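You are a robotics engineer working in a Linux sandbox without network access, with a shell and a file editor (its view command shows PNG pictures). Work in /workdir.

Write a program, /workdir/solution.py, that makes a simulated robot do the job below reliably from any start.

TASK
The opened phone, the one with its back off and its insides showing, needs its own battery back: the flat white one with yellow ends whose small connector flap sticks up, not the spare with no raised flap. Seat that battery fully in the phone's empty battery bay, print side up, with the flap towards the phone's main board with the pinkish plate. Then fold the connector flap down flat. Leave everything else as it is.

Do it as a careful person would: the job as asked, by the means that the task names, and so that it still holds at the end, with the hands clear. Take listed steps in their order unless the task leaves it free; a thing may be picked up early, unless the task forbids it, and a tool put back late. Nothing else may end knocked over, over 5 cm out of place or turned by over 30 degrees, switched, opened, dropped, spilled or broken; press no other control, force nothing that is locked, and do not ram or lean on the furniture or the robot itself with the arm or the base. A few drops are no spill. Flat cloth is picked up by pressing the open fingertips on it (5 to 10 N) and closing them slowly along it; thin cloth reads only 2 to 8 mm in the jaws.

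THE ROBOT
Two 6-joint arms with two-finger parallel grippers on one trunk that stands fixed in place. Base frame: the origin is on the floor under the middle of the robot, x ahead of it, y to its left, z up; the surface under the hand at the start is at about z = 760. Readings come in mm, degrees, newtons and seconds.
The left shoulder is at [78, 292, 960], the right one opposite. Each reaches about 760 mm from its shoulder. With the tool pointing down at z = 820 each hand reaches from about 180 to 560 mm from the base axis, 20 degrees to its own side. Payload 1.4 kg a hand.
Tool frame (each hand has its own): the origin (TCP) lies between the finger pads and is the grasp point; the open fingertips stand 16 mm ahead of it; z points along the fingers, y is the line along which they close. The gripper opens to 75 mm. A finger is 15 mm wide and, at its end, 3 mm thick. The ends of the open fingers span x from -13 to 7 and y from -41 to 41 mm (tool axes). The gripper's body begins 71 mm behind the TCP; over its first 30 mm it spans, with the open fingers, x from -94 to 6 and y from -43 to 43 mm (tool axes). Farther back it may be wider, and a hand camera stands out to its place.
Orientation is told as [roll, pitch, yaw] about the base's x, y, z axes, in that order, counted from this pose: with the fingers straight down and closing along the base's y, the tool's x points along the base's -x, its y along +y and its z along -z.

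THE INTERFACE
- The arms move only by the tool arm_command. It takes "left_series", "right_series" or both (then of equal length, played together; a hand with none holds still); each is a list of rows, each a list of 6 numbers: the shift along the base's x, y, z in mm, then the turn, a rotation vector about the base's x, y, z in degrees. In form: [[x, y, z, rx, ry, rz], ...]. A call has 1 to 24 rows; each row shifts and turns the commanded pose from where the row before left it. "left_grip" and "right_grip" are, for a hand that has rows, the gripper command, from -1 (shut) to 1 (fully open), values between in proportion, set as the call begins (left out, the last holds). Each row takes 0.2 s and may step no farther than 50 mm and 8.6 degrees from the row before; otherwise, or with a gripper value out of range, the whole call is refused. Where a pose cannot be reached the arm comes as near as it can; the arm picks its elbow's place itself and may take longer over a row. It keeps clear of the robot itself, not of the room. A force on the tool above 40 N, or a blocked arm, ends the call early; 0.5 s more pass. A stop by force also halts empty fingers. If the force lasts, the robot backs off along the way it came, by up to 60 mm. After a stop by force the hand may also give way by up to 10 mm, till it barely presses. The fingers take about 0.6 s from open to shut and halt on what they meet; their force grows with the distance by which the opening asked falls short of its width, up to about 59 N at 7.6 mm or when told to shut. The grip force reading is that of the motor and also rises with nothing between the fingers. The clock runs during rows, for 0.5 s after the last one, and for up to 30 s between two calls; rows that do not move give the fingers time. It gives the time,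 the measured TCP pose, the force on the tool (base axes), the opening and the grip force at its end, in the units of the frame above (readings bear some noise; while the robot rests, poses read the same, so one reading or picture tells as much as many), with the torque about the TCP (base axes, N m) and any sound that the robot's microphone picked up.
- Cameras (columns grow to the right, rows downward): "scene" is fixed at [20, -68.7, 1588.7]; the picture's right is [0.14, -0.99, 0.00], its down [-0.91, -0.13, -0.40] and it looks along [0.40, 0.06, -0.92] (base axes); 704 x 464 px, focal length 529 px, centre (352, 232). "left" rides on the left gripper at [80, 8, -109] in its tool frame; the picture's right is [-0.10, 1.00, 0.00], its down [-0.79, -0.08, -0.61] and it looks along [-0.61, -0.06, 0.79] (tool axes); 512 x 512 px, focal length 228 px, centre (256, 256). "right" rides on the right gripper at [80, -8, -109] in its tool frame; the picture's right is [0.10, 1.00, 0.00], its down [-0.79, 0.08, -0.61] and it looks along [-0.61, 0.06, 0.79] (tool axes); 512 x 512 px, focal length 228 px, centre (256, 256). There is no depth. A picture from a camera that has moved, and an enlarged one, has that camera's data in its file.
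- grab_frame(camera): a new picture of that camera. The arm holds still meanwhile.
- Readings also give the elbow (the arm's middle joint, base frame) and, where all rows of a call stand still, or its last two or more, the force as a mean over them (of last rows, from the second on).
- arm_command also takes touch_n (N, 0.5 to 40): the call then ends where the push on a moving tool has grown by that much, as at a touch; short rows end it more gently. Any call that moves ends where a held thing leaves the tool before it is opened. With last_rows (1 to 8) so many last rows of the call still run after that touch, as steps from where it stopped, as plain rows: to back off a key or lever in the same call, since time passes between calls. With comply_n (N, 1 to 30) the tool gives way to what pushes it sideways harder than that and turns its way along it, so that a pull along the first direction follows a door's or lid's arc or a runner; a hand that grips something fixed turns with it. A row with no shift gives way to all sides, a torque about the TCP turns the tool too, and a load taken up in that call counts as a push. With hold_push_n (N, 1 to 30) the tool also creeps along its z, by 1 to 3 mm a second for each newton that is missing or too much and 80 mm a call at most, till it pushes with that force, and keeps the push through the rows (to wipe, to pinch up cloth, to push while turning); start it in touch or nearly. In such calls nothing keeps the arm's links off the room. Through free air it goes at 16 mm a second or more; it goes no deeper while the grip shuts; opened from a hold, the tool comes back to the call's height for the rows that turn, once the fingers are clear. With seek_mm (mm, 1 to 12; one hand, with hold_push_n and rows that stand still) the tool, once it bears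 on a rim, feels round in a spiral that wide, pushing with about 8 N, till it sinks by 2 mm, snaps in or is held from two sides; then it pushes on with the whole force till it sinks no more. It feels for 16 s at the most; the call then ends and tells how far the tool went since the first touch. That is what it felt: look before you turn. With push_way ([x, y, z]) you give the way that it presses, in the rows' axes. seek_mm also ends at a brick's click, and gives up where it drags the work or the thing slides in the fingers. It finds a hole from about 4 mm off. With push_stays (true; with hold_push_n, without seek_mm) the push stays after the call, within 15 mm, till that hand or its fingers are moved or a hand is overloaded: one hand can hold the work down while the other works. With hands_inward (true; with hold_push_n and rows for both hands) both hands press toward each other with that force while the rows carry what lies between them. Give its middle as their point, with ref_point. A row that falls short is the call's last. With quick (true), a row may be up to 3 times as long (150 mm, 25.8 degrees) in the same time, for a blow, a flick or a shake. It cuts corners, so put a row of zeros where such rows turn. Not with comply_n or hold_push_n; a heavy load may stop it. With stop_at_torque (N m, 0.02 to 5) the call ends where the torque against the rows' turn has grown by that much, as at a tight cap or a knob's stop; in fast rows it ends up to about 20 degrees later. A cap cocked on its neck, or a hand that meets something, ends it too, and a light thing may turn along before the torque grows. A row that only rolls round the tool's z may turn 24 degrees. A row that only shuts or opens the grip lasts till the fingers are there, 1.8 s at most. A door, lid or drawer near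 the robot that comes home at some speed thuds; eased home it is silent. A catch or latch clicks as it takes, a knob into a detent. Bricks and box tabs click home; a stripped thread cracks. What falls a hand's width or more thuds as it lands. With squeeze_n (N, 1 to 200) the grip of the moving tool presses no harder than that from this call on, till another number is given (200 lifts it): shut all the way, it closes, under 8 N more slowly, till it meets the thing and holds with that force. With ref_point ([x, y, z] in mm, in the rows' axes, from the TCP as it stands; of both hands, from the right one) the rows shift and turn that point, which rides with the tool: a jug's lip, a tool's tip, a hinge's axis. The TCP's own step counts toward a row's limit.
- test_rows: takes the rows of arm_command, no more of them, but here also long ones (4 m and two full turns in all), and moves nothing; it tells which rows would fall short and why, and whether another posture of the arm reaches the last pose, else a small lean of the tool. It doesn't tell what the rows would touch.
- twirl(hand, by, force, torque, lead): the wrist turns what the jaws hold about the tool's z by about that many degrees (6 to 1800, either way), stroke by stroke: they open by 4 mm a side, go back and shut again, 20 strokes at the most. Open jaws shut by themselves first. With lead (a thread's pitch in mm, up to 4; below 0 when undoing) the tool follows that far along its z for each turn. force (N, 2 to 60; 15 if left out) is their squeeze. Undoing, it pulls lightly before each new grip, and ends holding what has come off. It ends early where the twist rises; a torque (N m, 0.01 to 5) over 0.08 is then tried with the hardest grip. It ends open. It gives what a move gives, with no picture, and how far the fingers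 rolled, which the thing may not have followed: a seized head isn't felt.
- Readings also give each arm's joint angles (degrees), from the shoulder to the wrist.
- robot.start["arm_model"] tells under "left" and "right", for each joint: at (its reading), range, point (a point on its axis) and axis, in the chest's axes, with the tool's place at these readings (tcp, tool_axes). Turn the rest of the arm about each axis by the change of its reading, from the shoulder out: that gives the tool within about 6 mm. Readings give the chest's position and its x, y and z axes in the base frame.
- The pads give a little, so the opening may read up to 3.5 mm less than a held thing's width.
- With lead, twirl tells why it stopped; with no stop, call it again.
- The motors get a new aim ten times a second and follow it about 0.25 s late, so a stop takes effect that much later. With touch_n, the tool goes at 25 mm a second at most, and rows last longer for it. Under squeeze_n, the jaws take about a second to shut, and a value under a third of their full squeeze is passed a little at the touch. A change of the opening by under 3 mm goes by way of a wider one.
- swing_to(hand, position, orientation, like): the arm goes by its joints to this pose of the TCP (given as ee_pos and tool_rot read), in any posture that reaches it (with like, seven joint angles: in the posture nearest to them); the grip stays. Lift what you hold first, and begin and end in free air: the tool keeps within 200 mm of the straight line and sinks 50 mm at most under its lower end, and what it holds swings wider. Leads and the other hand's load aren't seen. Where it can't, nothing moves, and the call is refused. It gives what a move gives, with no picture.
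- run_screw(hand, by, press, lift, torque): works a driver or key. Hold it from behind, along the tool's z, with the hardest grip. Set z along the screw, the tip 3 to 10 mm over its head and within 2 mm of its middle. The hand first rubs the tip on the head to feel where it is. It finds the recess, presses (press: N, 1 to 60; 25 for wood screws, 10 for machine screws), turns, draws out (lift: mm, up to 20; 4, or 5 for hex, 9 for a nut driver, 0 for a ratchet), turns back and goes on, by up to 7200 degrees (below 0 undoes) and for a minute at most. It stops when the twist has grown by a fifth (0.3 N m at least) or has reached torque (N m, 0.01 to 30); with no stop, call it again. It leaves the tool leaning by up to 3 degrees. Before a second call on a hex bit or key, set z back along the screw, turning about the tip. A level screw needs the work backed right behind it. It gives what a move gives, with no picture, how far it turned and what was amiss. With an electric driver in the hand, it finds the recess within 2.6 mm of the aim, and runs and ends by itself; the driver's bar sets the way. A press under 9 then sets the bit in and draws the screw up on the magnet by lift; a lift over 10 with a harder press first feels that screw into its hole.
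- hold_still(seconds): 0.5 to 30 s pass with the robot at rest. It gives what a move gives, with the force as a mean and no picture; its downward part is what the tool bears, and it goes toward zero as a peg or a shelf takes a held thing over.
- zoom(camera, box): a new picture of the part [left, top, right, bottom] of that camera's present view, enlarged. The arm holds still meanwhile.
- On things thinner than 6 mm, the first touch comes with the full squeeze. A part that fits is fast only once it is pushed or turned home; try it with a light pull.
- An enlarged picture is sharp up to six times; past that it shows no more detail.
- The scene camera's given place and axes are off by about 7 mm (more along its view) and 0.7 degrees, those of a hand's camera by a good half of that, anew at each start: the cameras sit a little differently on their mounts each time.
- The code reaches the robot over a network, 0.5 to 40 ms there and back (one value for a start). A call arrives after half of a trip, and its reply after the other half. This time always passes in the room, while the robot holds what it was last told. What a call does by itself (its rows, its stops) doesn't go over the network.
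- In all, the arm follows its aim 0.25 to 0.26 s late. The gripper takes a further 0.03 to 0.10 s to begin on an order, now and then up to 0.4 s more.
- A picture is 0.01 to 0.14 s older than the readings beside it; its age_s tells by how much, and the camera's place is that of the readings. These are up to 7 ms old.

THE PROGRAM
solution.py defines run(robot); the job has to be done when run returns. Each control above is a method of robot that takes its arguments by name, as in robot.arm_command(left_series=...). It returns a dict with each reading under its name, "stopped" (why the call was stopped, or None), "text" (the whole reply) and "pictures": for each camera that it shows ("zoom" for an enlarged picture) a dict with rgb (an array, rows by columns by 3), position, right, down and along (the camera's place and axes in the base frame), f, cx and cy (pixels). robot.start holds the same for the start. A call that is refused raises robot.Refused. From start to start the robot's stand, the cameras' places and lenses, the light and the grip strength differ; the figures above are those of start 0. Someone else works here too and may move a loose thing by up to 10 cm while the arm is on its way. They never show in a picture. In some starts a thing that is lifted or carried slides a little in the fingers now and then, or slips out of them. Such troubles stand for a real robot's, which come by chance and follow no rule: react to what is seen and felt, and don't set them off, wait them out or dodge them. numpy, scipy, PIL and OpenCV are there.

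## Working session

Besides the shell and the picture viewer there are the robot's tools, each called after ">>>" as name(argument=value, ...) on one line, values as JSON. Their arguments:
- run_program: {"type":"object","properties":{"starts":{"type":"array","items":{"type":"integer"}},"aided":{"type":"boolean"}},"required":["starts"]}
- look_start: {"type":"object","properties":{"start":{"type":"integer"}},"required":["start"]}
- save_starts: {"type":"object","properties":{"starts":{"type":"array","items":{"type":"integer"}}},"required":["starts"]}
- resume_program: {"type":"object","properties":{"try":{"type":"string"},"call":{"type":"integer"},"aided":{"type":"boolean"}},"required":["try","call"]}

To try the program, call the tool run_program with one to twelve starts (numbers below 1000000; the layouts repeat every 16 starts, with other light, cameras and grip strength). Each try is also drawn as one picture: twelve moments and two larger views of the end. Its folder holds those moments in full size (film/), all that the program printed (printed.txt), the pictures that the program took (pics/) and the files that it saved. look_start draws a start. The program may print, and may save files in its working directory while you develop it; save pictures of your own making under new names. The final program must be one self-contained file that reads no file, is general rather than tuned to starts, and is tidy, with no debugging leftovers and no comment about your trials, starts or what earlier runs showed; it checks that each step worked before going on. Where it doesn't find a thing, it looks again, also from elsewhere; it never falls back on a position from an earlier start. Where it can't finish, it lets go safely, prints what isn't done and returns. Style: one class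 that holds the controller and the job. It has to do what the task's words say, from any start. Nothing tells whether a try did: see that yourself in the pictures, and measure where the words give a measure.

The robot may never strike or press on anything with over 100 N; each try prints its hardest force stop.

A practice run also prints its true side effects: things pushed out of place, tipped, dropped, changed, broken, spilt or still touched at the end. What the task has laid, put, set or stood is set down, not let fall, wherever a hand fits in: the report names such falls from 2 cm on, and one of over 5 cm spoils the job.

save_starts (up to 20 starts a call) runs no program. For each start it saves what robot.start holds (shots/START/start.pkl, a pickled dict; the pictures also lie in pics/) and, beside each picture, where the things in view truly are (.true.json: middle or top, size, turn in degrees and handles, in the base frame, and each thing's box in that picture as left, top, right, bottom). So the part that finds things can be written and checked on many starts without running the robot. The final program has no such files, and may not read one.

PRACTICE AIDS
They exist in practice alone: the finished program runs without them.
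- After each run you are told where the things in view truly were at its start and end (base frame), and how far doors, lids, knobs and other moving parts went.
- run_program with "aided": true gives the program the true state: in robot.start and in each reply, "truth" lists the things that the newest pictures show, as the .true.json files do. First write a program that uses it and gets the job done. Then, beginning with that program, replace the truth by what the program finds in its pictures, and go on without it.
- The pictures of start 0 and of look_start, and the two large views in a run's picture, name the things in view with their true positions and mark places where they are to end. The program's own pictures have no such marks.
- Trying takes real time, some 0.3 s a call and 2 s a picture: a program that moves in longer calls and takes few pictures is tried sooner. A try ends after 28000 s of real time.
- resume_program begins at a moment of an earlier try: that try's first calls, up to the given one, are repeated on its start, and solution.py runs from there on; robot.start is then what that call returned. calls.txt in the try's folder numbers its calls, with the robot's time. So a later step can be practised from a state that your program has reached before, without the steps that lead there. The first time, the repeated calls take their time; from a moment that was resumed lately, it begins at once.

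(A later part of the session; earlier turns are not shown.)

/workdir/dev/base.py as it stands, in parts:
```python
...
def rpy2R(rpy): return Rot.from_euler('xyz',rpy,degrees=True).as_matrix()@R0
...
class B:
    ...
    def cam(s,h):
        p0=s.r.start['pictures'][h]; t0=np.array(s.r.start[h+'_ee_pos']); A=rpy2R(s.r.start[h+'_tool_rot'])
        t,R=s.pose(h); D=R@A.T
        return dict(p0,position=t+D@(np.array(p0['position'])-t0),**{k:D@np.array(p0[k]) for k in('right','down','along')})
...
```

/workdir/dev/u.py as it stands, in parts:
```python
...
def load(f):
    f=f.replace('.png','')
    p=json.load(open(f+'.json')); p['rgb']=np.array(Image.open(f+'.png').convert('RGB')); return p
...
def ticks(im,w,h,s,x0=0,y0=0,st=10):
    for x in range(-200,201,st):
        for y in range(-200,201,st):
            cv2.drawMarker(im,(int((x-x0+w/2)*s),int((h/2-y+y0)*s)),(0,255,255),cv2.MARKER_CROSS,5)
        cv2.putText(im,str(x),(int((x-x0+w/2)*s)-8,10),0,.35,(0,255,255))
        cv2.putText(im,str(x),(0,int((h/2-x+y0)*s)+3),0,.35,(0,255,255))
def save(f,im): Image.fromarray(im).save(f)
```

View /workdir/pics/a.png

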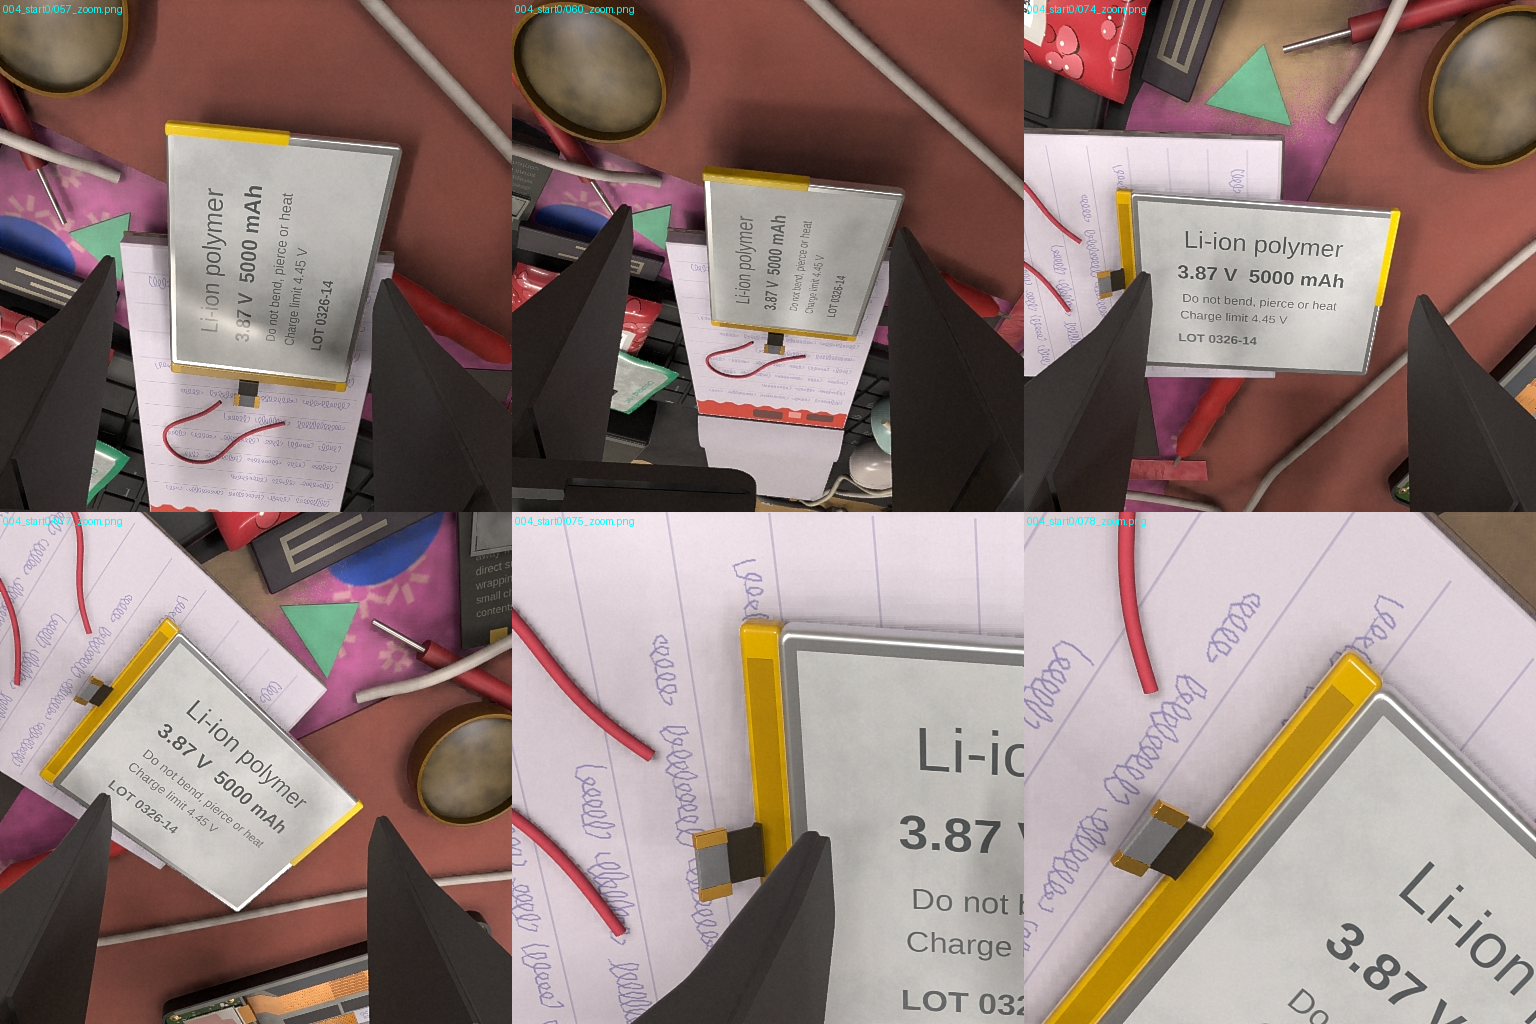

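View /workdir/pics/b.png

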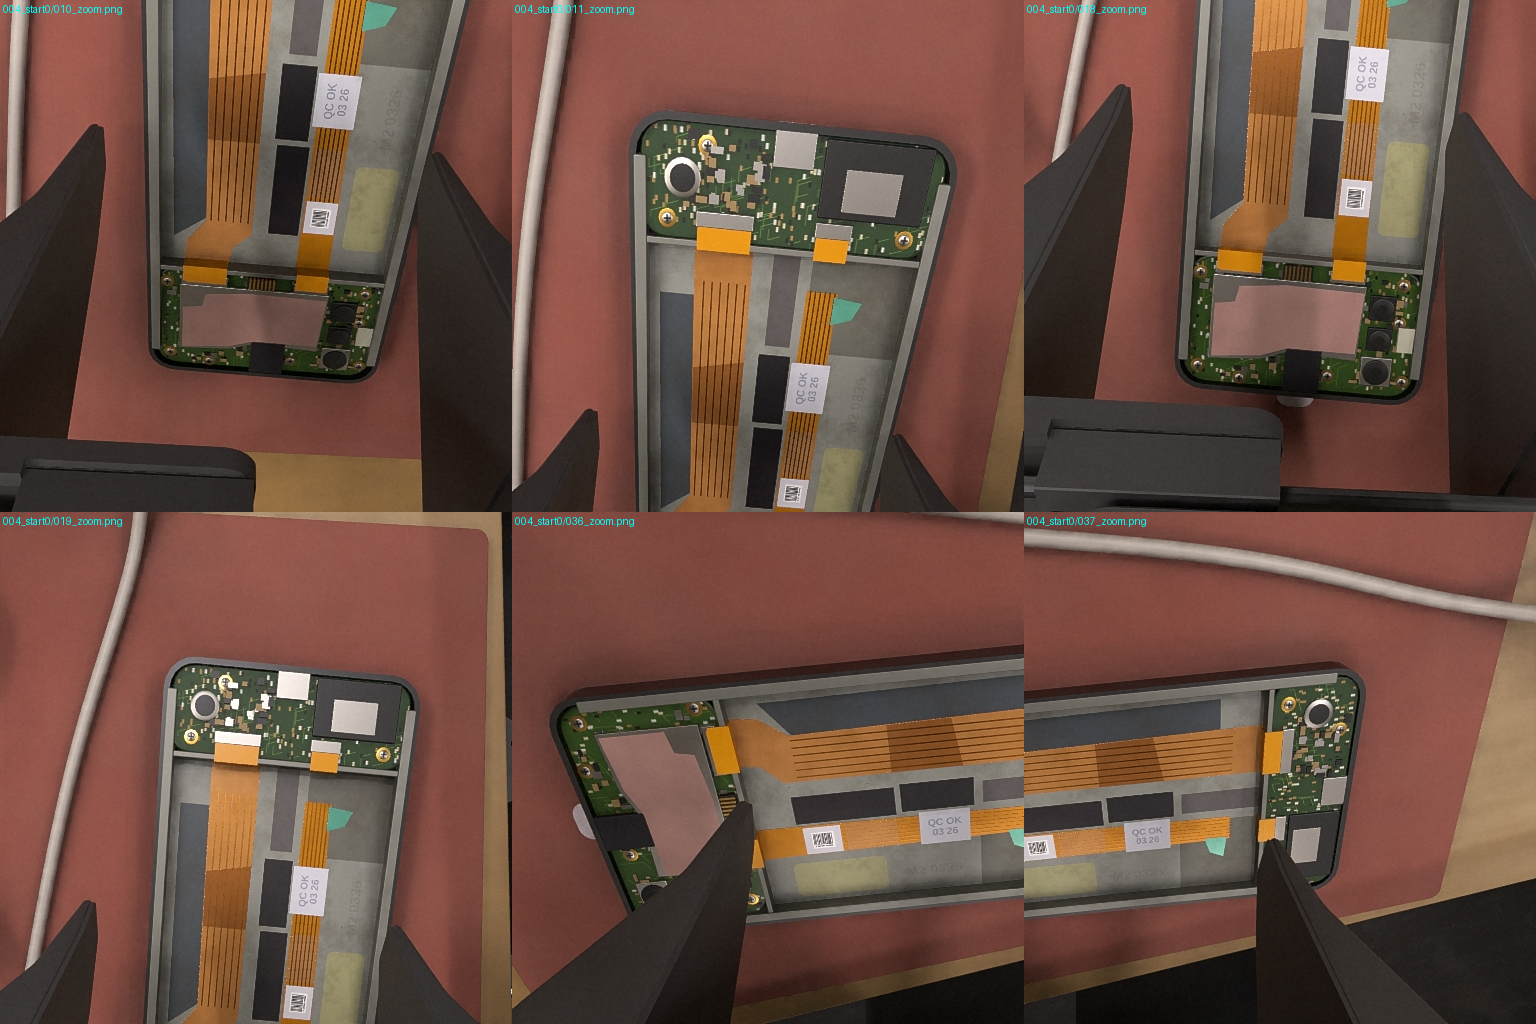

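```bash
cd /workdir; cat > dev/f1.py <<'E'
import sys,pickle; sys.path.insert(0,'dev')
from u import *
from base import rpy2R
np.set_printoptions(precision=2,suppress=True,linewidth=160)
for s in (0,1,2,3):
  st=pickle.load(open(f'shots/{s}/start.pkl','rb'))
  for h in('left','right'):
    p=st['pictures'][h]; R=rpy2R(st[h+'_tool_rot'])
    C=R.T@np.array([p['right'],p['down'],p['along']]).T; c=R.T@(p['position']-np.array(st[h+'_ee_pos']))
    print(s,h,c,(C.T.ravel()*100))
R='runs/004_start0/pics/'
rows=[];rhs=[]
crops=[]
for n,g in (('083',75.1),('085',64.1),('088',49.),('090',29.9),('092',15.1)):
    p=load(R+n+'_zoom'); im=p['rgb'].astype(float)
    big=cv2.resize(im[...,0],None,fx=4,fy=4,interpolation=cv2.INTER_CUBIC)
    for sg in(-1,1):
        x=C.T@(np.array([6,sg*(g/2+1),16])-c); u,v=p['cx']+p['f']*x[0]/x[2],p['cy']+p['f']*x[1]/x[2]
        u0,v0=int(u-30),int(v-30)
        m=big[v0*4:(v0+60)*4,u0*4:(u0+60)*4]<85
        nl,lab,stt,_=cv2.connectedComponentsWithStats(cv2.morphologyEx(m.astype('u1'),cv2.MORPH_OPEN,np.ones((7,7)))); m=lab==1+np.argmax(stt[1:,4])
        ys,xs=np.nonzero(m); top=ys.min(); uu=u0+(xs[ys<top+10].mean()+.5)/4; vv=v0+top/4
        a,b=(uu-p['cx'])/p['f'],(vv-p['cy'])/p['f']; print(n,sg,u,v,uu,vv)
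        off=C.T@np.array([0,sg*(g/2+1.0),0])
        for k,w in((0,a),(1,b)):
            r=np.zeros(3); r[k]=1; r[2]=-w; rows.append(r); rhs.append(-r@off)
        if n in('083','092'): crops.append(cv2.resize(np.clip(im[v0:v0+90,u0-10:u0+60]*1.8,0,255).astype('u1'),None,fx=5,fy=5,interpolation=cv2.INTER_CUBIC))
x=np.linalg.lstsq(np.array(rows),np.array(rhs),rcond=None)[0]; print(x,C@x+c,np.array(rows)@x-rhs)
save('pics/a.png',np.hstack(crops))
E
python3 dev/f1.py
```

```text
0 left [  79.47    6.61 -110.63] [ -9.85  99.52   0.07 -78.59  -7.73 -61.33 -61.04  -6.09  78.97]
0 right [  79.71   -9.74 -109.73] [  9.72  99.52   0.17 -78.62   7.79 -61.31 -61.03   5.82  79.01]
1 left [  80.07    8.5  -110.37] [ -9.74  99.53  -0.1  -78.61  -7.75 -61.33 -61.04  -5.9   78.99]
1 right [  79.32   -7.16 -109.51] [  9.76  99.52  -0.04 -78.59   7.68 -61.36 -61.06   6.02  78.96]
2 left [  80.96    8.01 -110.35] [ -9.85  99.51  -0.02 -78.65  -7.8  -61.26 -60.96  -6.01  79.05]
2 right [  81.42   -7.7  -109.51] [  9.75  99.53  -0.05 -78.69   7.69 -61.23 -60.92   6.    79.07]
3 left [  80.46    8.64 -110.52] [ -9.77  99.53   0.16 -78.74  -7.63 -61.17 -60.87  -6.1   79.11]
3 right [  80.27   -6.32 -109.63] [  9.64  99.53   0.07 -78.75   7.67 -61.17 -60.88   5.84  79.11]
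083 -1 77.71702976914867 64.43903239025036 83.14285714285714 73.0
083 1 421.93420665685863 93.45424295137394 425.21679104477613 100.75
085 -1 102.98999631417126 66.56937478756566 73.38530927835052 37.75
085 1 398.07820209560947 91.4433409918893 402.0119230769231 99.0
088 -1 137.49858336730304 69.47821835129089 108.14024390243902 73.75
088 1 365.1599822101014 88.66855476561402 370.3258333333333 96.25
090 -1 180.8458427272158 73.13210299745367 183.8208041958042 81.25
090 1 323.2366651117352 85.13469894810883 329.69234006734007 92.75
092 -1 214.20412133112532 75.94398323655282 216.85965703971118 84.0
092 1 290.5304975993663 82.37778732156228 297.3110068259386 90.5
[ -1.14 -15.72 134.06] [10.92 -0.84  6.05] [-4.46 -1.18  1.74 -0.49  3.09  6.45  1.2  -0.57  3.64 -0.23  0.39 -0.62 -2.23 -0.96 -0.57 -0.68 -1.61 -0.91 -1.19 -0.82]
```

View /workdir/pics/a.png

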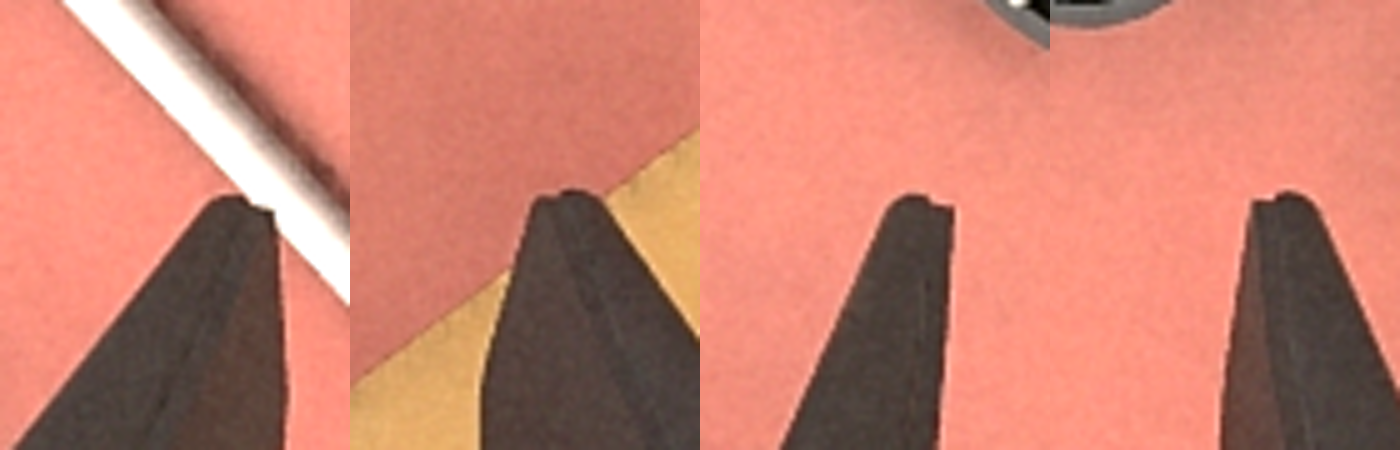

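```bash
cd /workdir; sed -i 's/<85/<72/; s/np.ones((7,7))/np.ones((9,9))/; s/^    print(s,h.*$//; s/for s in (0,1,2,3)/for s in (0,)/' dev/f1.py; cat >> dev/f1.py <<'E'
tip=C@x+c; cam=c-(tip-[6,0,16]); print('cam',cam)
p=load(R+'083_zoom'); big=cv2.resize(cv2.GaussianBlur(p['rgb'][...,0].astype(float),(0,0),.5),None,fx=4,fy=4,interpolation=cv2.INTER_CUBIC)
def ray(u,v): return C@np.array([(u-p['cx'])/p['f'],(v-p['cy'])/p['f'],1])
for sg,(u0,v0) in((-1,(83,73)),(1,(425,101))):
    for dv in (4,8,14,20,28,36,44,52,60,70,80,95,110):
        v=v0+dv; row=big[v*4]; uc=int((u0+sg*dv*.3)*4); o=[]
        for d in(-sg,sg):
            u=uc
            while 0<u<2047 and row[u]<70: u+=d
            r=ray((u+.5-d*.5)/4,v+.125)
            o.append(cam+r*((sg*37.55-cam[1])/r[1] if d==-sg else (5-cam[0])/r[0]))
        print(sg,dv,*o)
E
python3 dev/f1.py
```

```text
083 -1 93.72767805359794 61.913219731641476 83.25821799307958 73.25
083 1 437.6016719055892 91.39654629165162 425.1718277945619 101.0
085 -1 118.97333581240494 64.07775088326305 107.49515503875969 74.75
085 1 413.7674493168845 89.35302982791693 402.0267027863777 99.25
088 -1 153.4451749216516 67.03332329569588 141.71790540540542 78.25
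088 1 380.879775447954 86.53328176376367 370.3632943143813 96.5
090 -1 196.74715820369795 70.74598123618026 183.73917322834646 81.25
090 1 338.99618262409797 82.94223484887615 329.7023195876289 93.0
092 -1 230.07126452661717 73.60314847361322 216.9625 84.25
092 1 306.3216452322781 80.14076083995494 297.37074829931976 90.75
[  0.24 -16.04 144.87] [ 3.93 -2.32 14.57] [-0.22 -0.16  0.31  0.16  0.01 -0.02  0.14  0.09  0.07 -0.15 -0.14  0.08  0.37  0.   -0.42  0.07  0.4  -0.04 -0.51 -0.04]
cam [  81.78   -7.42 -108.3 ]
-1 4 [  2.5  -37.55  20.08] [  5.   -39.6   15.54]
-1 8 [  1.01 -37.55  20.8 ] [  5.   -39.92  13.79]
-1 14 [ -0.37 -37.55  20.41] [  5.   -40.37  11.23]
-1 20 [ -1.91 -37.55  20.27] [  5.   -40.8    8.75]
-1 28 [ -4.26 -37.55  20.49] [  5.   -41.34   5.55]
-1 36 [ -6.33 -37.55  20.21] [  5.   -41.86   2.47]
-1 44 [ -8.25 -37.55  19.67] [  5.   -42.4   -0.51]
-1 52 [ -9.85 -37.55  18.63] [  5.   -42.89  -3.38]
-1 60 [-11.09 -37.55  17.1 ] [  5.   -43.44  -6.16]
-1 70 [-12.82 -37.55  15.44] [  5.   -44.17  -9.51]
-1 80 [-14.35 -37.55  13.54] [  5.   -47.22 -13.03]
-1 95 [-16.92 -37.55  11.07] [  5.   -46.13 -17.32]
-1 110 [-19.28 -37.55   8.38] [  5.   -44.89 -21.36]
1 4 [ 3.38 37.55 18.43] [ 5.   40.27 16.37]
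1 8 [ 2.35 37.55 18.31] [ 5.   40.56 14.76]
1 14 [ 0.57 37.55 18.45] [ 5.   41.01 12.4 ]
1 20 [-1.13 37.55 18.43] [ 5.   41.39 10.09]
1 28 [-3.38 37.55 18.34] [ 5.   41.97  7.11]
1 36 [-5.56 37.55 18.09] [ 5.   42.48  4.22]
1 44 [-7.27 37.55 17.16] [ 5.   43.03  1.43]
1 52 [-8.48 37.55 15.57] [ 5.   43.57 -1.27]
1 60 [-9.8  37.55 14.16] [ 5.   44.03 -3.9 ]
1 70 [-11.43  37.55  12.35] [ 5.   44.62 -7.08]
1 80 [-13.04  37.55  10.56] [  5.    45.55 -10.09]
1 95 [-15.37  37.55   7.81] [  5.    47.41 -14.35]
1 110 [-17.69  37.55   5.09] [  5.    47.75 -18.56]
```

```bash
cd /workdir; sed -i 's/rows.append(r); rhs/rows.append(np.r_[r,sg*r@C[1]]); rhs/; s/print(x,C@x+c,np.array(rows)@x-rhs)/print(x,np.array(rows)@x-rhs); x=x[:3]/' dev/f1.py; python3 dev/f1.py | tail -28
```

```text
[  0.24 -16.45 148.54   0.74] [ 0.02 -0.14  0.08  0.14  0.11 -0.01  0.05  0.09 -0.02 -0.16 -0.05  0.09  0.04 -0.03 -0.11  0.1  -0.11 -0.08 -0.01 -0.  ]
cam [  83.7    -7.61 -111.45]
-1 4 [  4.92 -37.55  16.13] [  5.   -40.59  15.49]
-1 8 [  3.44 -37.55  16.84] [  5.   -40.92  13.69]
-1 14 [  2.07 -37.55  16.46] [  5.   -41.38  11.07]
-1 20 [  0.53 -37.55  16.32] [  5.   -41.82   8.53]
-1 28 [ -1.8  -37.55  16.53] [  5.   -42.37   5.25]
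-1 36 [ -3.86 -37.55  16.26] [  5.   -42.9    2.09]
-1 44 [ -5.77 -37.55  15.73] [  5.   -43.47  -0.97]
-1 52 [ -7.36 -37.55  14.69] [  5.   -43.96  -3.91]
-1 60 [ -8.59 -37.55  13.17] [  5.   -44.53  -6.76]
-1 70 [-10.31 -37.55  11.52] [  5.   -45.28 -10.19]
-1 80 [-11.84 -37.55   9.63] [  5.   -48.41 -13.79]
-1 95 [-14.38 -37.55   7.18] [  5.   -47.28 -18.2 ]
-1 110 [-16.73 -37.55   4.51] [  5.   -46.01 -22.34]
1 4 [ 4.97 37.55 15.81] [ 5.   41.28 16.33]
1 8 [ 3.94 37.55 15.69] [ 5.   41.57 14.69]
1 14 [ 2.15 37.55 15.83] [ 5.   42.03 12.27]
1 20 [ 0.45 37.55 15.81] [ 5.   42.42  9.9 ]
1 28 [-1.82 37.55 15.73] [ 5.   43.02  6.85]
1 36 [-4.   37.55 15.47] [ 5.   43.54  3.89]
1 44 [-5.72 37.55 14.54] [ 5.   44.11  1.03]
1 52 [-6.93 37.55 12.94] [ 5.   44.65 -1.75]
1 60 [-8.27 37.55 11.52] [ 5.   45.13 -4.44]
1 70 [-9.9  37.55  9.71] [ 5.   45.73 -7.69]
1 80 [-11.52  37.55   7.91] [  5.    46.68 -10.78]
1 95 [-13.86  37.55   5.15] [  5.    48.59 -15.15]
1 110 [-16.18  37.55   2.41] [  5.    48.94 -19.46]
```

```bash
cd /workdir; cat > dev/head.py <<'E'
"""Seat the phone's own battery in its bay and fold the connector flap down.

Lengths are in mm, angles in degrees, poses are 4 x 4 matrices.
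"""
import base64

import cv2
import numpy as np
from scipy.spatial.transform import Rotation

# The phone's frame lies in the middle of the bay, level with its side rails; x points to the
# main board. A part is (x0, x1, y0, y1, z, colour, its sharp sides: w = x0, e = x1, s = y0, n = y1).
DARK, GREY, LIGHT = (55, 54, 54), (130, 130, 124), (190, 188, 185)
GREEN, ORANGE, COPPER = (55, 74, 42), (225, 140, 45), (185, 112, 45)
PHONE_PARTS = [
    (-73.7, 90.3, -38.0, 38.0, -0.3, DARK, ""),
    (-72.0, 88.5, -35.0, 35.0, -3.0, GREEN, ""),
    (-46.1, 46.1, -34.2, 34.2, -5.5, (100, 100, 94), ""),
    (-32.7, 30.0, -31.2, -22.4, -5.5, (65, 72, 76), "w"),
    (9.4, 37.8, 19.2, 31.4, -5.5, (140, 135, 85), "wes"),
    (-46.1, 32.0, -22.2, -8.0, -5.5, COPPER, "sn"),
    (32.0, 46.1, -26.5, -13.0, -5.5, COPPER, ""),
    (-36.3, 46.1, 6.7, 15.7, -5.5, COPPER, "w"),
    (-18.1, 3.0, -3.7, 4.9, -5.5, DARK, "wes"),
    (4.8, 34.3, -3.1, 5.6, -5.5, DARK, "wes"),
    (-16.7, -1.7, 5.4, 16.4, -5.5, LIGHT, "wen"),
    (21.8, 32.7, 6.8, 16.0, -5.5, LIGHT, "wen"),
    (-47.5, -46.1, -34.2, 34.2, -0.7, GREY, "w"),
    (46.1, 47.6, -34.2, 34.2, -0.7, GREY, "we"),
    (-65.0, 81.3, -36.8, -34.2, 0.0, GREY, "sn"),
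    (-65.0, 81.3, 34.2, 36.8, 0.0, GREY, "sn"),
    (-71.7, -55.4, 7.4, 31.9, -1.0, DARK, ""),
    (-66.1, -57.1, 12.4, 25.6, -1.0, LIGHT, "wesn"),
    (-72.5, -65.4, -4.6, 4.7, -1.0, LIGHT, "wesn"),
    (-54.3, -50.9, 7.5, 15.6, -1.5, LIGHT, "w"),
    (-54.3, -50.9, -21.7, -8.6, -1.5, LIGHT, "w"),
    (-50.9, -45.6, 7.5, 15.6, -0.6, ORANGE, "wsn"),
    (-50.9, -45.6, -21.7, -8.6, -0.6, ORANGE, "wsn"),
    (45.5, 51.5, 7.1, 16.6, -0.6, ORANGE, "esn"),
    (45.5, 51.5, -27.6, -14.2, -0.6, ORANGE, "esn"),
    (53.3, 77.5, -28.0, 17.6, -1.0, (190, 150, 140), "sn"),
    (75.0, 90.0, -4.4, 6.4, -0.5, DARK, "w"),
    (65.3, 73.1, 29.0, 34.2, -1.0, LIGHT, "wes"),
    (55.5, 84.5, 19.0, 27.5, 0.0, DARK, ""),
]

# The battery's frame lies in the middle of its printed face; x points to the flap.
YELLOW, LABEL = (215, 170, 50), (200, 200, 195)
BATTERY_PARTS = [
    (-44.3, 40.0, -31.8, 31.8, 0.0, LABEL, ""),
    (-42.0, 38.0, -29.7, 29.7, 0.0, LABEL, "wesn"),
    (-44.5, -40.8, -32.0, 1.6, 0.1, YELLOW, "en"),
    (40.2, 44.5, -31.8, 31.8, -0.3, YELLOW, "e"),
]
E
cat > dev/vis.py <<'E'


class BatteryJob:
    # ---- geometry ----

    @staticmethod
    def pose(at=(0, 0, 0), rpy=(0, 0, 0)):
        T = np.eye(4)
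        T[:3, :3] = Rotation.from_euler("xyz", rpy, degrees=True).as_matrix()
        T[:3, 3] = at
        return T

    @staticmethod
    def apply(T, points):
        return np.asarray(points, float) @ T[:3, :3].T + T[:3, 3]

    @staticmethod
    def angles(T):
        return Rotation.from_matrix(T[:3, :3]).as_euler("xyz", degrees=True)

    @staticmethod
    def change(A, B):
        """The shift and the rotation vector that lead from pose A to pose B."""
        turn = Rotation.from_matrix(B[:3, :3] @ A[:3, :3].T)
        return np.r_[B[:3, 3] - A[:3, 3], turn.as_rotvec(degrees=True)]

    @staticmethod
    def moved(T, shift, turn=(0, 0, 0)):
        out = T.copy()
        out[:3, 3] += shift
        out[:3, :3] = Rotation.from_rotvec(turn, degrees=True).as_matrix() @ T[:3, :3]
        return out

    # ---- pictures and models ----

    @staticmethod
    def tones(rgb):
        """Brightness and two colour differences, on a scale where light and cast are offsets."""
        mix = np.float32([[0.2, 0.2, 0.2], [0.8, -0.8, 0], [0.4, 0.4, -0.8]])
        return np.log(np.float32(rgb) + 25) @ mix.T

    def view(self, picture):
        camera = self.pose(picture["position"])
        axes = np.array([picture[k] for k in ("right", "down", "along")]).T
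        camera[:3, :3] = Rotation.from_matrix(axes).as_matrix()
        return dict(picture, camera=camera, tones=self.tones(picture["rgb"]),
                    free=np.ones(picture["rgb"].shape[:2], np.uint8))

    def pixels(self, view, T, points):
        """Array indices (column, row) of points of a thing with pose T in the camera's frame."""
        p = self.apply(T, points)
        return p[..., :2] / np.maximum(p[..., 2:], 1) * view["f"] + [view["cx"] - 0.5, view["cy"] - 0.5]

    def sample(self, view, T, points, step):
        """The tones at a grid of points that lie step apart, and which of them are in view."""
        grid = np.float32(self.pixels(view, T, points))
        blur = 0.4 * step * view["f"] / max(T[2, 3], 50)
        image = cv2.GaussianBlur(view["tones"], (0, 0), blur) if blur > 0.5 else view["tones"]
        return (cv2.remap(image, grid, None, cv2.INTER_LINEAR, borderMode=cv2.BORDER_REPLICATE),
                cv2.remap(view["free"], grid, None, cv2.INTER_NEAREST) > 0)

    @staticmethod
    def grid(corner, shape, step, z=0.0):
        rows, cols = np.indices(shape[:2])
        return np.dstack([corner[0] + (cols + 0.5) * step, corner[1] + (rows + 0.5) * step,
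                          np.full(rows.shape, z)])

    def build_model(self, parts, z):
        """A painted top view of a thing, and short pieces of its edges with their contrast."""
        box = np.array([p[:4] for p in parts])
        corner = np.array([box[:, 0].min(), box[:, 2].min()])
        size = np.array([box[:, 1].max(), box[:, 3].max()]) - corner
        colours = self.tones([p[5] for p in parts])

        def top_part(points):
            x, y = points[..., 0, None], points[..., 1, None]
            inside = (box[:, 0] < x) & (x < box[:, 1]) & (box[:, 2] < y) & (y < box[:, 3])
            return (inside * np.arange(len(parts))).max(-1)

        edges = []
        for i, (x0, x1, y0, y1, height, _, sides) in enumerate(parts):
            lines = {"w": (x0, y1, x0, y0), "e": (x1, y0, x1, y1),
                     "s": (x0, y0, x1, y0), "n": (x1, y1, x0, y1)}
            for side in sides:
                a, b = np.c_[np.reshape(lines[side], (2, 2)), [height] * 2]
                for middle, half in self.pieces(a, b):
                    out = np.cross(half, [0, 0, 1]) / np.linalg.norm(half)
                    line = middle + np.outer([-1, 0, 1], half)
                    beyond = top_part(line + 0.5 * out)
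                    if (top_part(line - 0.5 * out) == i).all() and (beyond == beyond[0]).all():
                        edges.append((middle, half, out, colours[beyond[0]] - colours[i], (i, "wesn".index(side), 0)))
        paint = colours[top_part(self.grid(corner, np.int32(size[::-1] / 0.25), 0.25))]
        return {"edges": np.array(edges), "paint": paint, "corner": corner, "z": z}

    @staticmethod
    def pieces(a, b):
        """Middles and half-lengths of pieces of about 6 mm along a line."""
        count = max(1, round(np.linalg.norm(b - a) / 6))
        return [(a + (b - a) * (k + 0.5) / count, 0.38 * (b - a) / count) for k in range(count)]

    @staticmethod
    def coarse(paint, step):
        """A top view, given in steps of 0.25 mm, in larger steps."""
        k = round(step / 0.25)
        rows, cols = paint.shape[0] // k, paint.shape[1] // k
        soft = cv2.GaussianBlur(paint, (0, 0), 0.35 * k)[:rows * k, :cols * k]
        return cv2.resize(soft, (cols, rows), interpolation=cv2.INTER_AREA)

    # ---- fitting a model to a picture ----

    @staticmethod
    def peak_offset(before, at, after):
        return np.clip(0.5 * (after - before) / np.maximum(2 * at - before - after, 1e-9), -0.5, 0.5)

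    def cues(self, T, points, found, along, weights):
        """Rows of: a model point, the plane of sight in which it was found, and a weight."""
        planes = np.cross(self.apply(T, found), along @ T[:3, :3].T)
        return np.c_[points, planes / np.linalg.norm(planes, axis=1, keepdims=True), weights]

    def edge_cues(self, view, T, edges, reach):
        """Look for each edge piece within reach of where pose T puts it."""
        middle, half, out, contrast = np.moveaxis(edges, 1, 0)[:4]
        step = max(0.1, reach / 12)
        offsets = np.arange(-17, 18) * step
        points = (middle[:, None, None] + half[:, None, None] * np.linspace(-1, 1, 9)[:, None, None]
                  + out[:, None, None] * offsets[:, None])
        tones, free = self.sample(view, T, points.reshape(-1, len(offsets), 3), step)
        profile = tones.reshape(points.shape).mean(1)
        near = np.abs(offsets) <= reach + 1e-6
        shown = free.reshape(points.shape[:3])[:, :, near].all((1, 2))
        slope = (np.roll(profile, -1, 1) - np.roll(profile, 1, 1)
                 + np.roll(profile, -2, 1) - np.roll(profile, 2, 1))
        size = np.linalg.norm(contrast, axis=1, keepdims=True)
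        strength = np.where(size > 0.01, np.einsum("ijk,ik->ij", slope, contrast / (size + 1e-9)),
                            np.abs(slope[..., 0]))
        before, after = np.roll(strength, 1, 1), np.roll(strength, -1, 1)
        peaks = np.maximum(strength, 0) * (near & (strength >= before) & (strength >= after))
        best = (np.arange(len(edges)), (peaks * np.exp(-0.7 * (offsets / reach) ** 2)).argmax(1))
        shift = offsets[best[1]] + step * self.peak_offset(before[best], strength[best], after[best])
        weights = np.clip(peaks[best] / 0.08 - 0.25, 0, 1)
        self.dbg = edges[shown]
        return self.cues(T, middle, middle + out * shift[:, None], half, weights)[shown]

    def patch_cues(self, view, T, model, step, side, reach):
        """Look for square patches of a top view within reach of where pose T puts them."""
        paint = self.coarse(model["paint"], step)
        n, r = round(side / step), round(reach / step) + 1
        points = self.grid(model["corner"] - r * step, np.add(paint.shape[:2], 2 * r), step, model["z"])
        tones, free = self.sample(view, T, points, step)
        rows = [np.zeros((0, 7))]
        starts = [np.linspace(0, m - n, int(np.ceil(2 * m / n)) - 1).astype(int) for m in paint.shape[:2]]
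        for i in starts[0]:
            for j in starts[1]:
                patch = paint[i:i + n, j:j + n]
                if patch.std((0, 1)).max() < 0.02 or free[i + r:i + r + n, j + r:j + r + n].mean() < 0.9:
                    continue
                match = cv2.matchTemplate(tones[i:i + n + 2 * r, j:j + n + 2 * r], patch, cv2.TM_CCOEFF_NORMED)
                v, u = np.add(np.unravel_index(match[1:-1, 1:-1].argmax(), (2 * r - 1,) * 2), 1)
                shift = step * np.array([u - r + self.peak_offset(*match[v, u - 1:u + 2]),
                                         v - r + self.peak_offset(*match[v - 1:v + 2, u]), 0])
                middle = np.tile(points[i + r:i + r + n, j + r:j + r + n].mean((0, 1)), (2, 1))
                detail = np.array([np.square(np.diff(patch, axis=a)).sum() for a in (0, 1)])
                weights = np.clip(4 * detail / detail.sum(), 0, 1) * np.clip(4 * match[v, u] - 1.6, 0, 1)
                rows.append(self.cues(T, middle, middle + shift, np.eye(3)[:2], weights))
        return np.vstack(rows)

    def solve(self, T, cues, tolerance, prior, spread):
        """The pose that suits most cues, and the share of them that it suits.

        spread tells how far the pose is expected to lie from prior: (mm, degrees).
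        """
        points, planes, weights = cues[:, :3], cues[:, 3:6], cues[:, 6]
        pull = np.repeat(np.square(tolerance / np.array(spread, float)), 3)
        for slack in (4, 3, 2, 1.5, 1, 1, 1):
            seen = self.apply(T, points)
            miss = (seen * planes).sum(1)
            w = weights / (1 + (miss / (slack * tolerance)) ** 2) ** 2
            J = np.c_[planes, np.radians(np.cross(seen - T[:3, 3], planes))]
            d = np.linalg.solve(J.T * w @ J + np.diag(pull), pull * self.change(T, prior) - J.T @ (w * miss))
            T = self.moved(T, d[:3], d[3:])
        return T, np.sum((weights > 0.2) & (np.abs(miss) < 1.5 * tolerance)) / max(len(cues), 20)

    def fit(self, view, model, guess, reach):
        """A thing's pose in the camera's frame, from a guess up to reach off, and its quality."""
        T, spread = guess, (3 * reach, 12)
        for r in (24, 12, 6):
            if r <= reach:
                for _ in range(2):
                    T, _ = self.solve(T, self.patch_cues(view, T, model, 1.0, 28 + r // 2, r), 1.5, guess, spread)
        fine = max(0.12, 0.4 * T[2, 3] / view["f"])
        if "print" in model:
            for step, r in ((0.5, 5), (0.5, 2), (0.25, 1)):
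                cues = self.patch_cues(view, T, model["print"], step, 32 * step, r)
                T, quality = self.solve(T, cues, max(fine, step / 2), guess, spread)
            for r in (1.0, 0.5):
                T, _ = self.solve(T, np.vstack([cues, self.edge_cues(view, T, model["edges"], r)]), fine, guess, spread)
            return T, quality
        for r in (3, 2, 1.2, 0.7):
            T, quality = self.solve(T, self.edge_cues(view, T, model["edges"], r), max(fine, r / 6), guess, spread)
        return T, quality

    def search(self, view, model, centre, radius, yaws=range(0, 360, 6), step=2.0, count=3):
        """The best matches (score, pose) of a thing lying level within radius of centre."""
        paint = self.coarse(model["paint"], step)
        middle = np.r_[model["corner"] + np.array(paint.shape[1::-1]) * step / 2, model["z"]]
        r = round(radius / step)
        points = self.grid(model["corner"] - r * step, np.add(paint.shape[:2], 2 * r), step, model["z"])
        found = []
        for yaw in yaws:
            frame = self.pose(centre, (0, 0, yaw))
            tones, free = self.sample(view, np.linalg.inv(view["camera"]) @ frame, points, step)
            match = cv2.matchTemplate(tones, paint, cv2.TM_CCOEFF_NORMED)
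            shown = cv2.boxFilter(np.float32(free), -1, paint.shape[1::-1], anchor=(0, 0))
            match[shown[:match.shape[0], :match.shape[1]] < 0.7] = 0
            for _ in range(count):
                _, score, _, (u, v) = cv2.minMaxLoc(match)
                found.append((score, frame @ self.pose(((u - r) * step, (v - r) * step, 0))))
                cv2.circle(match, (u, v), round(25 / step), 0, -1)
        best = []
        for score, T in sorted(found, key=lambda f: -f[0]):
            gaps = [self.change(T, other) for _, other in best]
            if len(best) < count and all(np.linalg.norm(g[:3]) > 20 or abs(g[5]) > 40 for g in gaps):
                best.append((score, T))
        return best

    def hide(self, view, T, corners):
        """Mark what a convex body with pose T in the camera's frame covers."""
        hull = cv2.convexHull(np.int32(self.pixels(view, T, corners)))
        cv2.fillConvexPoly(view["free"], hull, 0)
E
cat > dev/ba.py <<'E'
import sys,pickle,time; sys.path.insert(0,'dev')
from u import *
exec(open('dev/head.py').read()+open('dev/vis.py').read())
from scipy.optimize import least_squares
np.set_printoptions(precision=2,suppress=True,linewidth=160)
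inv=np.linalg.inv
J=BatteryJob()
MOUNT=np.eye(4); MOUNT[:3,:3]=Rotation.from_matrix(np.array([[.0975,.9952,0],[-.7864,.077,-.6128],[-.6099,.0597,.7902]]).T).as_matrix(); MOUNT[:3,3]=[83.7,-7.95,-111.45]
def hidef(v,g=75):
    for s in(-1,1):
        J.hide(v,inv(MOUNT),[(x,s*(g/2+y),z) for x,y,z in[(7,-1,17),(7,5,17),(-6,-1,17),(7,36,-57),(-70,-1,-57),(7,-1,-57)]])
def draw(v,T,m):
    im=v['rgb'].copy()
    for e in m['edges']:
        a,b=J.pixels(v,T,[e[0]-e[1],e[0]+e[1]]); cv2.line(im,tuple(np.int32(a*16)),tuple(np.int32(b*16)),(0,255,255),1,cv2.LINE_AA,4)
    return im
def bundle(parts,z,V,Ts,fixed,extra=None,rounds=4):
    parts=[list(p) for p in parts]
    for rnd in range(rounds):
        m=J.build_model(parts,z); obs=[]
        for k,(v,T) in enumerate(zip(V,Ts)):
            c=J.edge_cues(v,T,m['edges'],[1.5,1,.7,.6,.6,.6][rnd]); obs.append((c,J.dbg[:,4,:2].astype(int)))
        n=len(parts)*5; N=n+6*len(V); dp=np.zeros((len(parts),5))
        ex=[extra(v,T) for v,T in zip(V,Ts)] if extra else None
        for it in range(8):
            H=np.eye(N)*1e-3; g=np.zeros(N); H[:n,:n]+=np.eye(n)*.02; g[:n]-=.02*dp.ravel(); allr=[]
            for f,val in fixed:
                r=np.zeros(N)
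                for (i,j),cf in f.items(): r[i*5+j]=cf
                e=sum(cf*(parts[i][j]+dp[i,j]) for (i,j),cf in f.items())-val
                H+=1e4*np.outer(r,r); g-=1e4*r*e
            for k,(c,ids) in enumerate(obs):
                T=Ts[k]; X=c[:,:3].copy(); ar=np.arange(len(X)); X[ar,ids[:,1]//2]+=dp[ids[:,0],ids[:,1]]; X[:,2]+=dp[ids[:,0],4]
                if ex: X=np.vstack([X,ex[k][:,:3]]); c=np.vstack([c,ex[k]])
                S=J.apply(T,X); r=(S*c[:,3:6]).sum(1); w=c[:,6]/(1+(r/(.15*max(1,3-it*.5)))**2)**2
                A=np.zeros((len(X),N)); pm=c[:,3:6]@T[:3,:3]
                A[ar,ids[:,0]*5+ids[:,1]]=pm[ar,ids[:,1]//2]; A[ar,ids[:,0]*5+4]=pm[ar,2]
                A[:,n+6*k:n+6*k+6]=np.c_[c[:,3:6],np.radians(np.cross(S-T[:3,3],c[:,3:6]))]
                H+=A.T*w@A; g-=A.T@(w*r); allr.append(np.c_[ids,r[ar],c[ar,6]])
            d=np.linalg.solve(H,g); dp+=d[:n].reshape(-1,5)
            for k in range(len(V)): Ts[k]=J.moved(Ts[k],d[n+6*k:][:3],d[n+6*k+3:][:3])
        for p,d in zip(parts,dp): p[:5]=np.array(p[:5])+d
    allr=np.vstack(allr)
    for i,p in enumerate(parts):
        s=''
        for sd in p[6]:
            a=allr[(allr[:,0]==i)&(allr[:,1]=='wesn'.index(sd))]
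            if len(a): s+=' %s:%d/%.0f%%/%.2f'%(sd,len(a),100*np.mean((abs(a[:,2])<.18)&(a[:,3]>.2)),np.median(abs(a[:,2])))
        if s: print(i,'(%.2f, %.2f, %.2f, %.2f, %.2f,'%tuple(p[:5]),s)
    return parts
if __name__=='__main__':
    m=J.build_model(PHONE_PARTS,-3); print(len(m['edges']))
    import glob
    V=[];Ts=[]
    fs=sorted(glob.glob('runs/004_start0/pics/*zoom.png'))[:33]
    for k,f in enumerate(fs):
        v=J.view(load(f)); hidef(v); t=time.time()
        if k%3==0:
            T,q=J.fit(v,m,inv(v['camera'])@J.pose((298.4,-21,770),(0,0,79)),24)
        else: T,q=J.fit(v,m,T,3)
        W=v['camera']@T; print(f[-12:],round(q,2),W[:3,3],J.angles(W),round(time.time()-t,2))
        if q>.3: V.append(v);Ts.append(T)
    parts=bundle(PHONE_PARTS,-3,V,Ts,[({(15,4):1},0),({(16,4):1},0),({(15,2):1},-36.8),({(16,3):1},36.8),({(13,0):1,(14,1):1},0)])
    pickle.dump((parts,Ts),open('dev/phone.pkl','wb'))
E
python3 dev/ba.py
```

```text
199
005_zoom.png 0.78 [292.92  -5.53 763.  ] [ 2.21 -3.92 80.23] 0.38
006_zoom.png 0.53 [293.02  -5.42 763.08] [ 2.55 -3.63 80.29] 0.03
007_zoom.png 0.58 [292.83  -5.41 763.09] [ 1.45 -3.57 80.35] 0.03
009_zoom.png 0.75 [294.33  -9.74 765.55] [ 2.29 -3.75 79.92] 0.37
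010_zoom.png 0.6 [294.35  -9.63 765.58] [ 2.2  -3.61 79.96] 0.03
011_zoom.png 0.58 [293.76  -9.68 766.6 ] [ 0.09 -4.65 80.21] 0.03
013_zoom.png 0.54 [294.26  -8.71 761.9 ] [ 1.74 -3.6  80.31] 0.29
014_zoom.png 0.51 [294.17  -8.53 761.6 ] [ 2.04 -3.79 80.22] 0.03
015_zoom.png 0.5 [294.15  -8.73 761.88] [ 1.48 -3.86 80.23] 0.03
017_zoom.png 0.81 [289.66 -13.57 760.83] [ 3.13 -3.12 78.65] 0.42
018_zoom.png 0.67 [289.3  -13.8  763.56] [ 2.38 -0.77 78.45] 0.03
019_zoom.png 0.68 [289.37 -13.74 762.03] [ 2.1  -4.61 78.86] 0.03
022_zoom.png 0.78 [292.27  -9.34 764.63] [ 2.54 -4.42 78.45] 0.4
023_zoom.png 0.58 [292.24  -9.39 764.68] [ 2.47 -4.45 78.46] 0.03
024_zoom.png 0.55 [292.21  -9.42 764.74] [ 2.33 -4.46 78.47] 0.03
026_zoom.png 0.91 [290.87 -11.35 761.8 ] [ 2.17 -2.57 79.95] 0.37
027_zoom.png 0.67 [290.83 -11.79 762.56] [ 3.95 -3.34 80.03] 0.03
028_zoom.png 0.79 [290.82 -11.39 762.18] [ 3.09 -2.76 80.11] 0.03
030_zoom.png 0.81 [289.68  -8.36 765.26] [ 2.69 -3.94 79.89] 0.37
031_zoom.png 0.64 [289.65  -8.37 764.95] [ 2.45 -4.43 79.79] 0.03
032_zoom.png 0.62 [289.71  -8.35 765.24] [ 2.71 -3.9  79.89] 0.04
035_zoom.png 0.79 [287.9   -8.62 766.27] [ 2.37 -3.96 80.03] 0.35
036_zoom.png 0.4 [287.24  -8.99 766.65] [ 0.55 -4.67 78.93] 0.04
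037_zoom.png 0.4 [287.31  -8.65 766.48] [ 1.07 -4.42 80.76] 0.03
040_zoom.png 0.89 [296.3  -11.34 766.91] [ 2.35 -3.5  80.03] 0.37
041_zoom.png 0.73 [296.3  -11.3  766.86] [ 2.09 -3.84 79.96] 0.04
042_zoom.png 0.77 [296.29 -11.29 767.06] [ 2.29 -3.6  80.15] 0.03
044_zoom.png 0.87 [297.07 -14.69 769.81] [ 2.3  -3.64 79.88] 0.31
045_zoom.png 0.84 [296.79 -14.82 770.39] [ 2.57 -3.78 79.92] 0.03
046_zoom.png 0.77 [297.17 -14.81 769.47] [ 1.96 -3.61 79.91] 0.03
048_zoom.png 0.86 [295.1  -15.36 771.11] [ 2.03 -3.71 80.01] 0.32
049_zoom.png 0.73 [294.81 -15.39 771.76] [ 2.24 -3.16 79.64] 0.03
050_zoom.png 0.68 [295.1  -15.51 771.01] [ 1.88 -3.77 80.07] 0.03
4 (1.11, 22.65, -31.35, 31.40, -6.97,  w:39/8%/0.21
5 (-46.10, 32.00, -36.97, -30.02, -21.56,  n:60/25%/0.17
7 (-31.61, 46.10, 6.70, 15.70, -8.97,  w:34/18%/0.10
8 (-18.21, -4.27, -30.76, 4.90, -18.78,  w:105/17%/0.16 e:104/12%/0.18 s:54/33%/0.21
9 (-3.93, 15.79, -32.15, 5.60, -17.35,  w:100/5%/0.22 e:94/21%/0.24
13 (18.22, 26.42, -34.20, 34.20, -9.65,  w:127/17%/0.23 e:123/28%/0.09
14 (-65.00, -18.22, -40.30, -39.56, -29.24,  s:142/24%/0.22 n:142/25%/0.18
15 (-65.00, 81.30, -36.80, -31.66, 0.00,  s:269/22%/0.16 n:228/16%/0.13
17 (-52.41, -45.55, 6.12, 23.85, -10.60,  w:37/27%/0.08 e:39/38%/0.09 s:14/14%/0.06 n:12/25%/0.08
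18 (-54.68, -50.15, -13.33, -1.86, -16.01,  w:36/8%/0.26 e:38/21%/0.19 s:19/21%/0.27 n:18/11%/0.09
25 (53.30, 77.50, -39.90, -1.69, -26.63,  s:26/23%/0.51
26 (56.05, 90.00, -4.40, 6.40, -16.30,  w:15/0%/0.26
27 (65.04, 68.25, 28.99, 34.20, -4.29,  w:7/14%/0.26 e:8/0%/0.13 s:8/0%/0.37
```

```bash
cd /workdir; sed -i 's/\[({(15,4):1},0),({(16,4):1},0),({(15,2):1},-36.8),({(16,3):1},36.8),({(13,0):1,(14,1):1},0)\]/[({(14,4):1},0),({(15,4):1},0),({(14,2):1},-36.8),({(15,3):1},36.8),({(12,0):1,(13,1):1},0)]/' dev/ba.py; cat >> dev/ba.py <<'E'
    for v,T in zip(V,Ts): W=v['camera']@T; print('#',W[:3,3],J.angles(W))
    ims=[]
    for k in (9,24):
        v=V[k]; g=np.float32(J.pixels(v,Ts[k],J.grid((-80,-42),(84*8,180*8),1/8,0)))
        im=np.ascontiguousarray(cv2.remap(v['rgb'],g,None,cv2.INTER_CUBIC)[::-1]); ticks(im,180,84,8,10,0); ims.append(im)
    save('pics/a.png',np.vstack(ims))
E
python3 dev/ba.py | tail -n +34 | head -42
```

```text
050_zoom.png 0.68 [295.1  -15.51 771.01] [ 1.88 -3.77 80.07] 0.03
3 (-33.08, 30.00, -31.20, -22.40, -4.45,  w:26/100%/0.03
4 (9.05, 37.57, 19.68, 31.40, -4.47,  w:60/98%/0.02 e:50/100%/0.02 s:146/99%/0.02
5 (-46.10, 32.00, -21.70, -7.45, -4.44,  s:398/49%/0.18 n:400/97%/0.04
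7 (-36.68, 46.10, 6.70, 15.70, -4.29,  w:47/74%/0.11
8 (-18.41, 2.75, -3.40, 4.90, -4.42,  w:32/100%/0.02 e:33/100%/0.03 s:130/100%/0.02
9 (4.54, 33.94, -2.68, 5.60, -4.44,  w:33/100%/0.02 e:31/100%/0.02 s:163/99%/0.02
10 (-16.70, -1.70, 5.40, 17.00, -4.06,  n:65/100%/0.01
11 (21.24, 32.59, 6.80, 16.49, -4.10,  w:33/100%/0.03 e:31/97%/0.03 n:65/98%/0.02
12 (-47.48, -46.10, -34.20, 34.20, -0.21,  w:133/99%/0.03
13 (45.88, 47.48, -34.20, 34.20, -0.34,  w:109/98%/0.03 e:108/99%/0.04
14 (-65.00, 81.30, -36.80, -34.00, -0.00,  s:590/99%/0.03 n:549/97%/0.04
15 (-65.00, 81.30, 33.98, 36.80, 0.00,  s:480/97%/0.03 n:525/98%/0.02
17 (-65.89, -56.87, 12.39, 25.51, 0.12,  w:34/100%/0.02 e:32/100%/0.02 s:36/100%/0.02 n:36/100%/0.01
18 (-72.29, -65.00, -4.72, 4.69, -0.30,  w:36/100%/0.02 e:36/100%/0.02 s:18/100%/0.03 n:18/100%/0.03
19 (-54.09, -50.90, 7.50, 15.60, 0.19,  w:16/100%/0.03
20 (-54.12, -50.90, -21.70, -8.60, 0.08,  w:38/97%/0.02
21 (-50.84, -45.60, 7.50, 15.60, 0.14,  w:16/94%/0.01
22 (-50.84, -45.60, -21.70, -8.60, -0.10,  w:38/95%/0.05
23 (45.50, 50.97, 7.10, 16.60, -0.13,  e:42/74%/0.05
24 (45.50, 50.88, -27.60, -14.20, 0.05,  e:39/82%/0.06
25 (53.30, 77.50, -27.92, 17.29, -0.69,  s:73/92%/0.04 n:74/42%/0.23
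26 (74.39, 90.00, -4.40, 6.40, -0.24,  w:35/97%/0.04
27 (64.77, 72.86, 28.85, 34.20, -0.81,  w:18/100%/0.03 e:18/100%/0.02 s:18/100%/0.02
# [293.05  -5.53 763.27] [ 2.45 -3.74 80.26]
# [293.1   -5.49 763.52] [ 2.44 -3.54 80.3 ]
# [293.08  -5.47 763.39] [ 2.67 -3.57 80.29]
# [294.33 -10.01 765.78] [ 2.25 -3.72 79.95]
# [294.32 -10.01 765.79] [ 2.23 -3.72 79.94]
# [294.23  -9.99 765.73] [ 2.32 -3.74 79.95]
# [294.46  -8.56 761.87] [ 2.63 -3.43 80.35]
# [294.35  -8.51 761.86] [ 2.51 -3.47 80.32]
# [294.36  -8.55 761.88] [ 2.44 -3.56 80.3 ]
# [289.79 -13.48 760.97] [ 3.35 -3.05 78.67]
# [289.79 -13.52 761.03] [ 3.38 -3.02 78.68]
# [289.8  -13.52 760.96] [ 3.54 -3.15 78.64]
# [292.33  -9.49 764.84] [ 2.69 -4.47 78.45]
# [292.33  -9.58 764.9 ] [ 2.51 -4.48 78.47]
# [292.3   -9.56 764.8 ] [ 2.59 -4.5  78.44]
# [290.94 -11.51 762.47] [ 2.98 -2.44 79.9 ]
# [290.92 -11.47 762.46] [ 2.99 -2.36 79.89]
# [290.89 -11.54 762.44] [ 2.97 -2.42 79.9 ]
```

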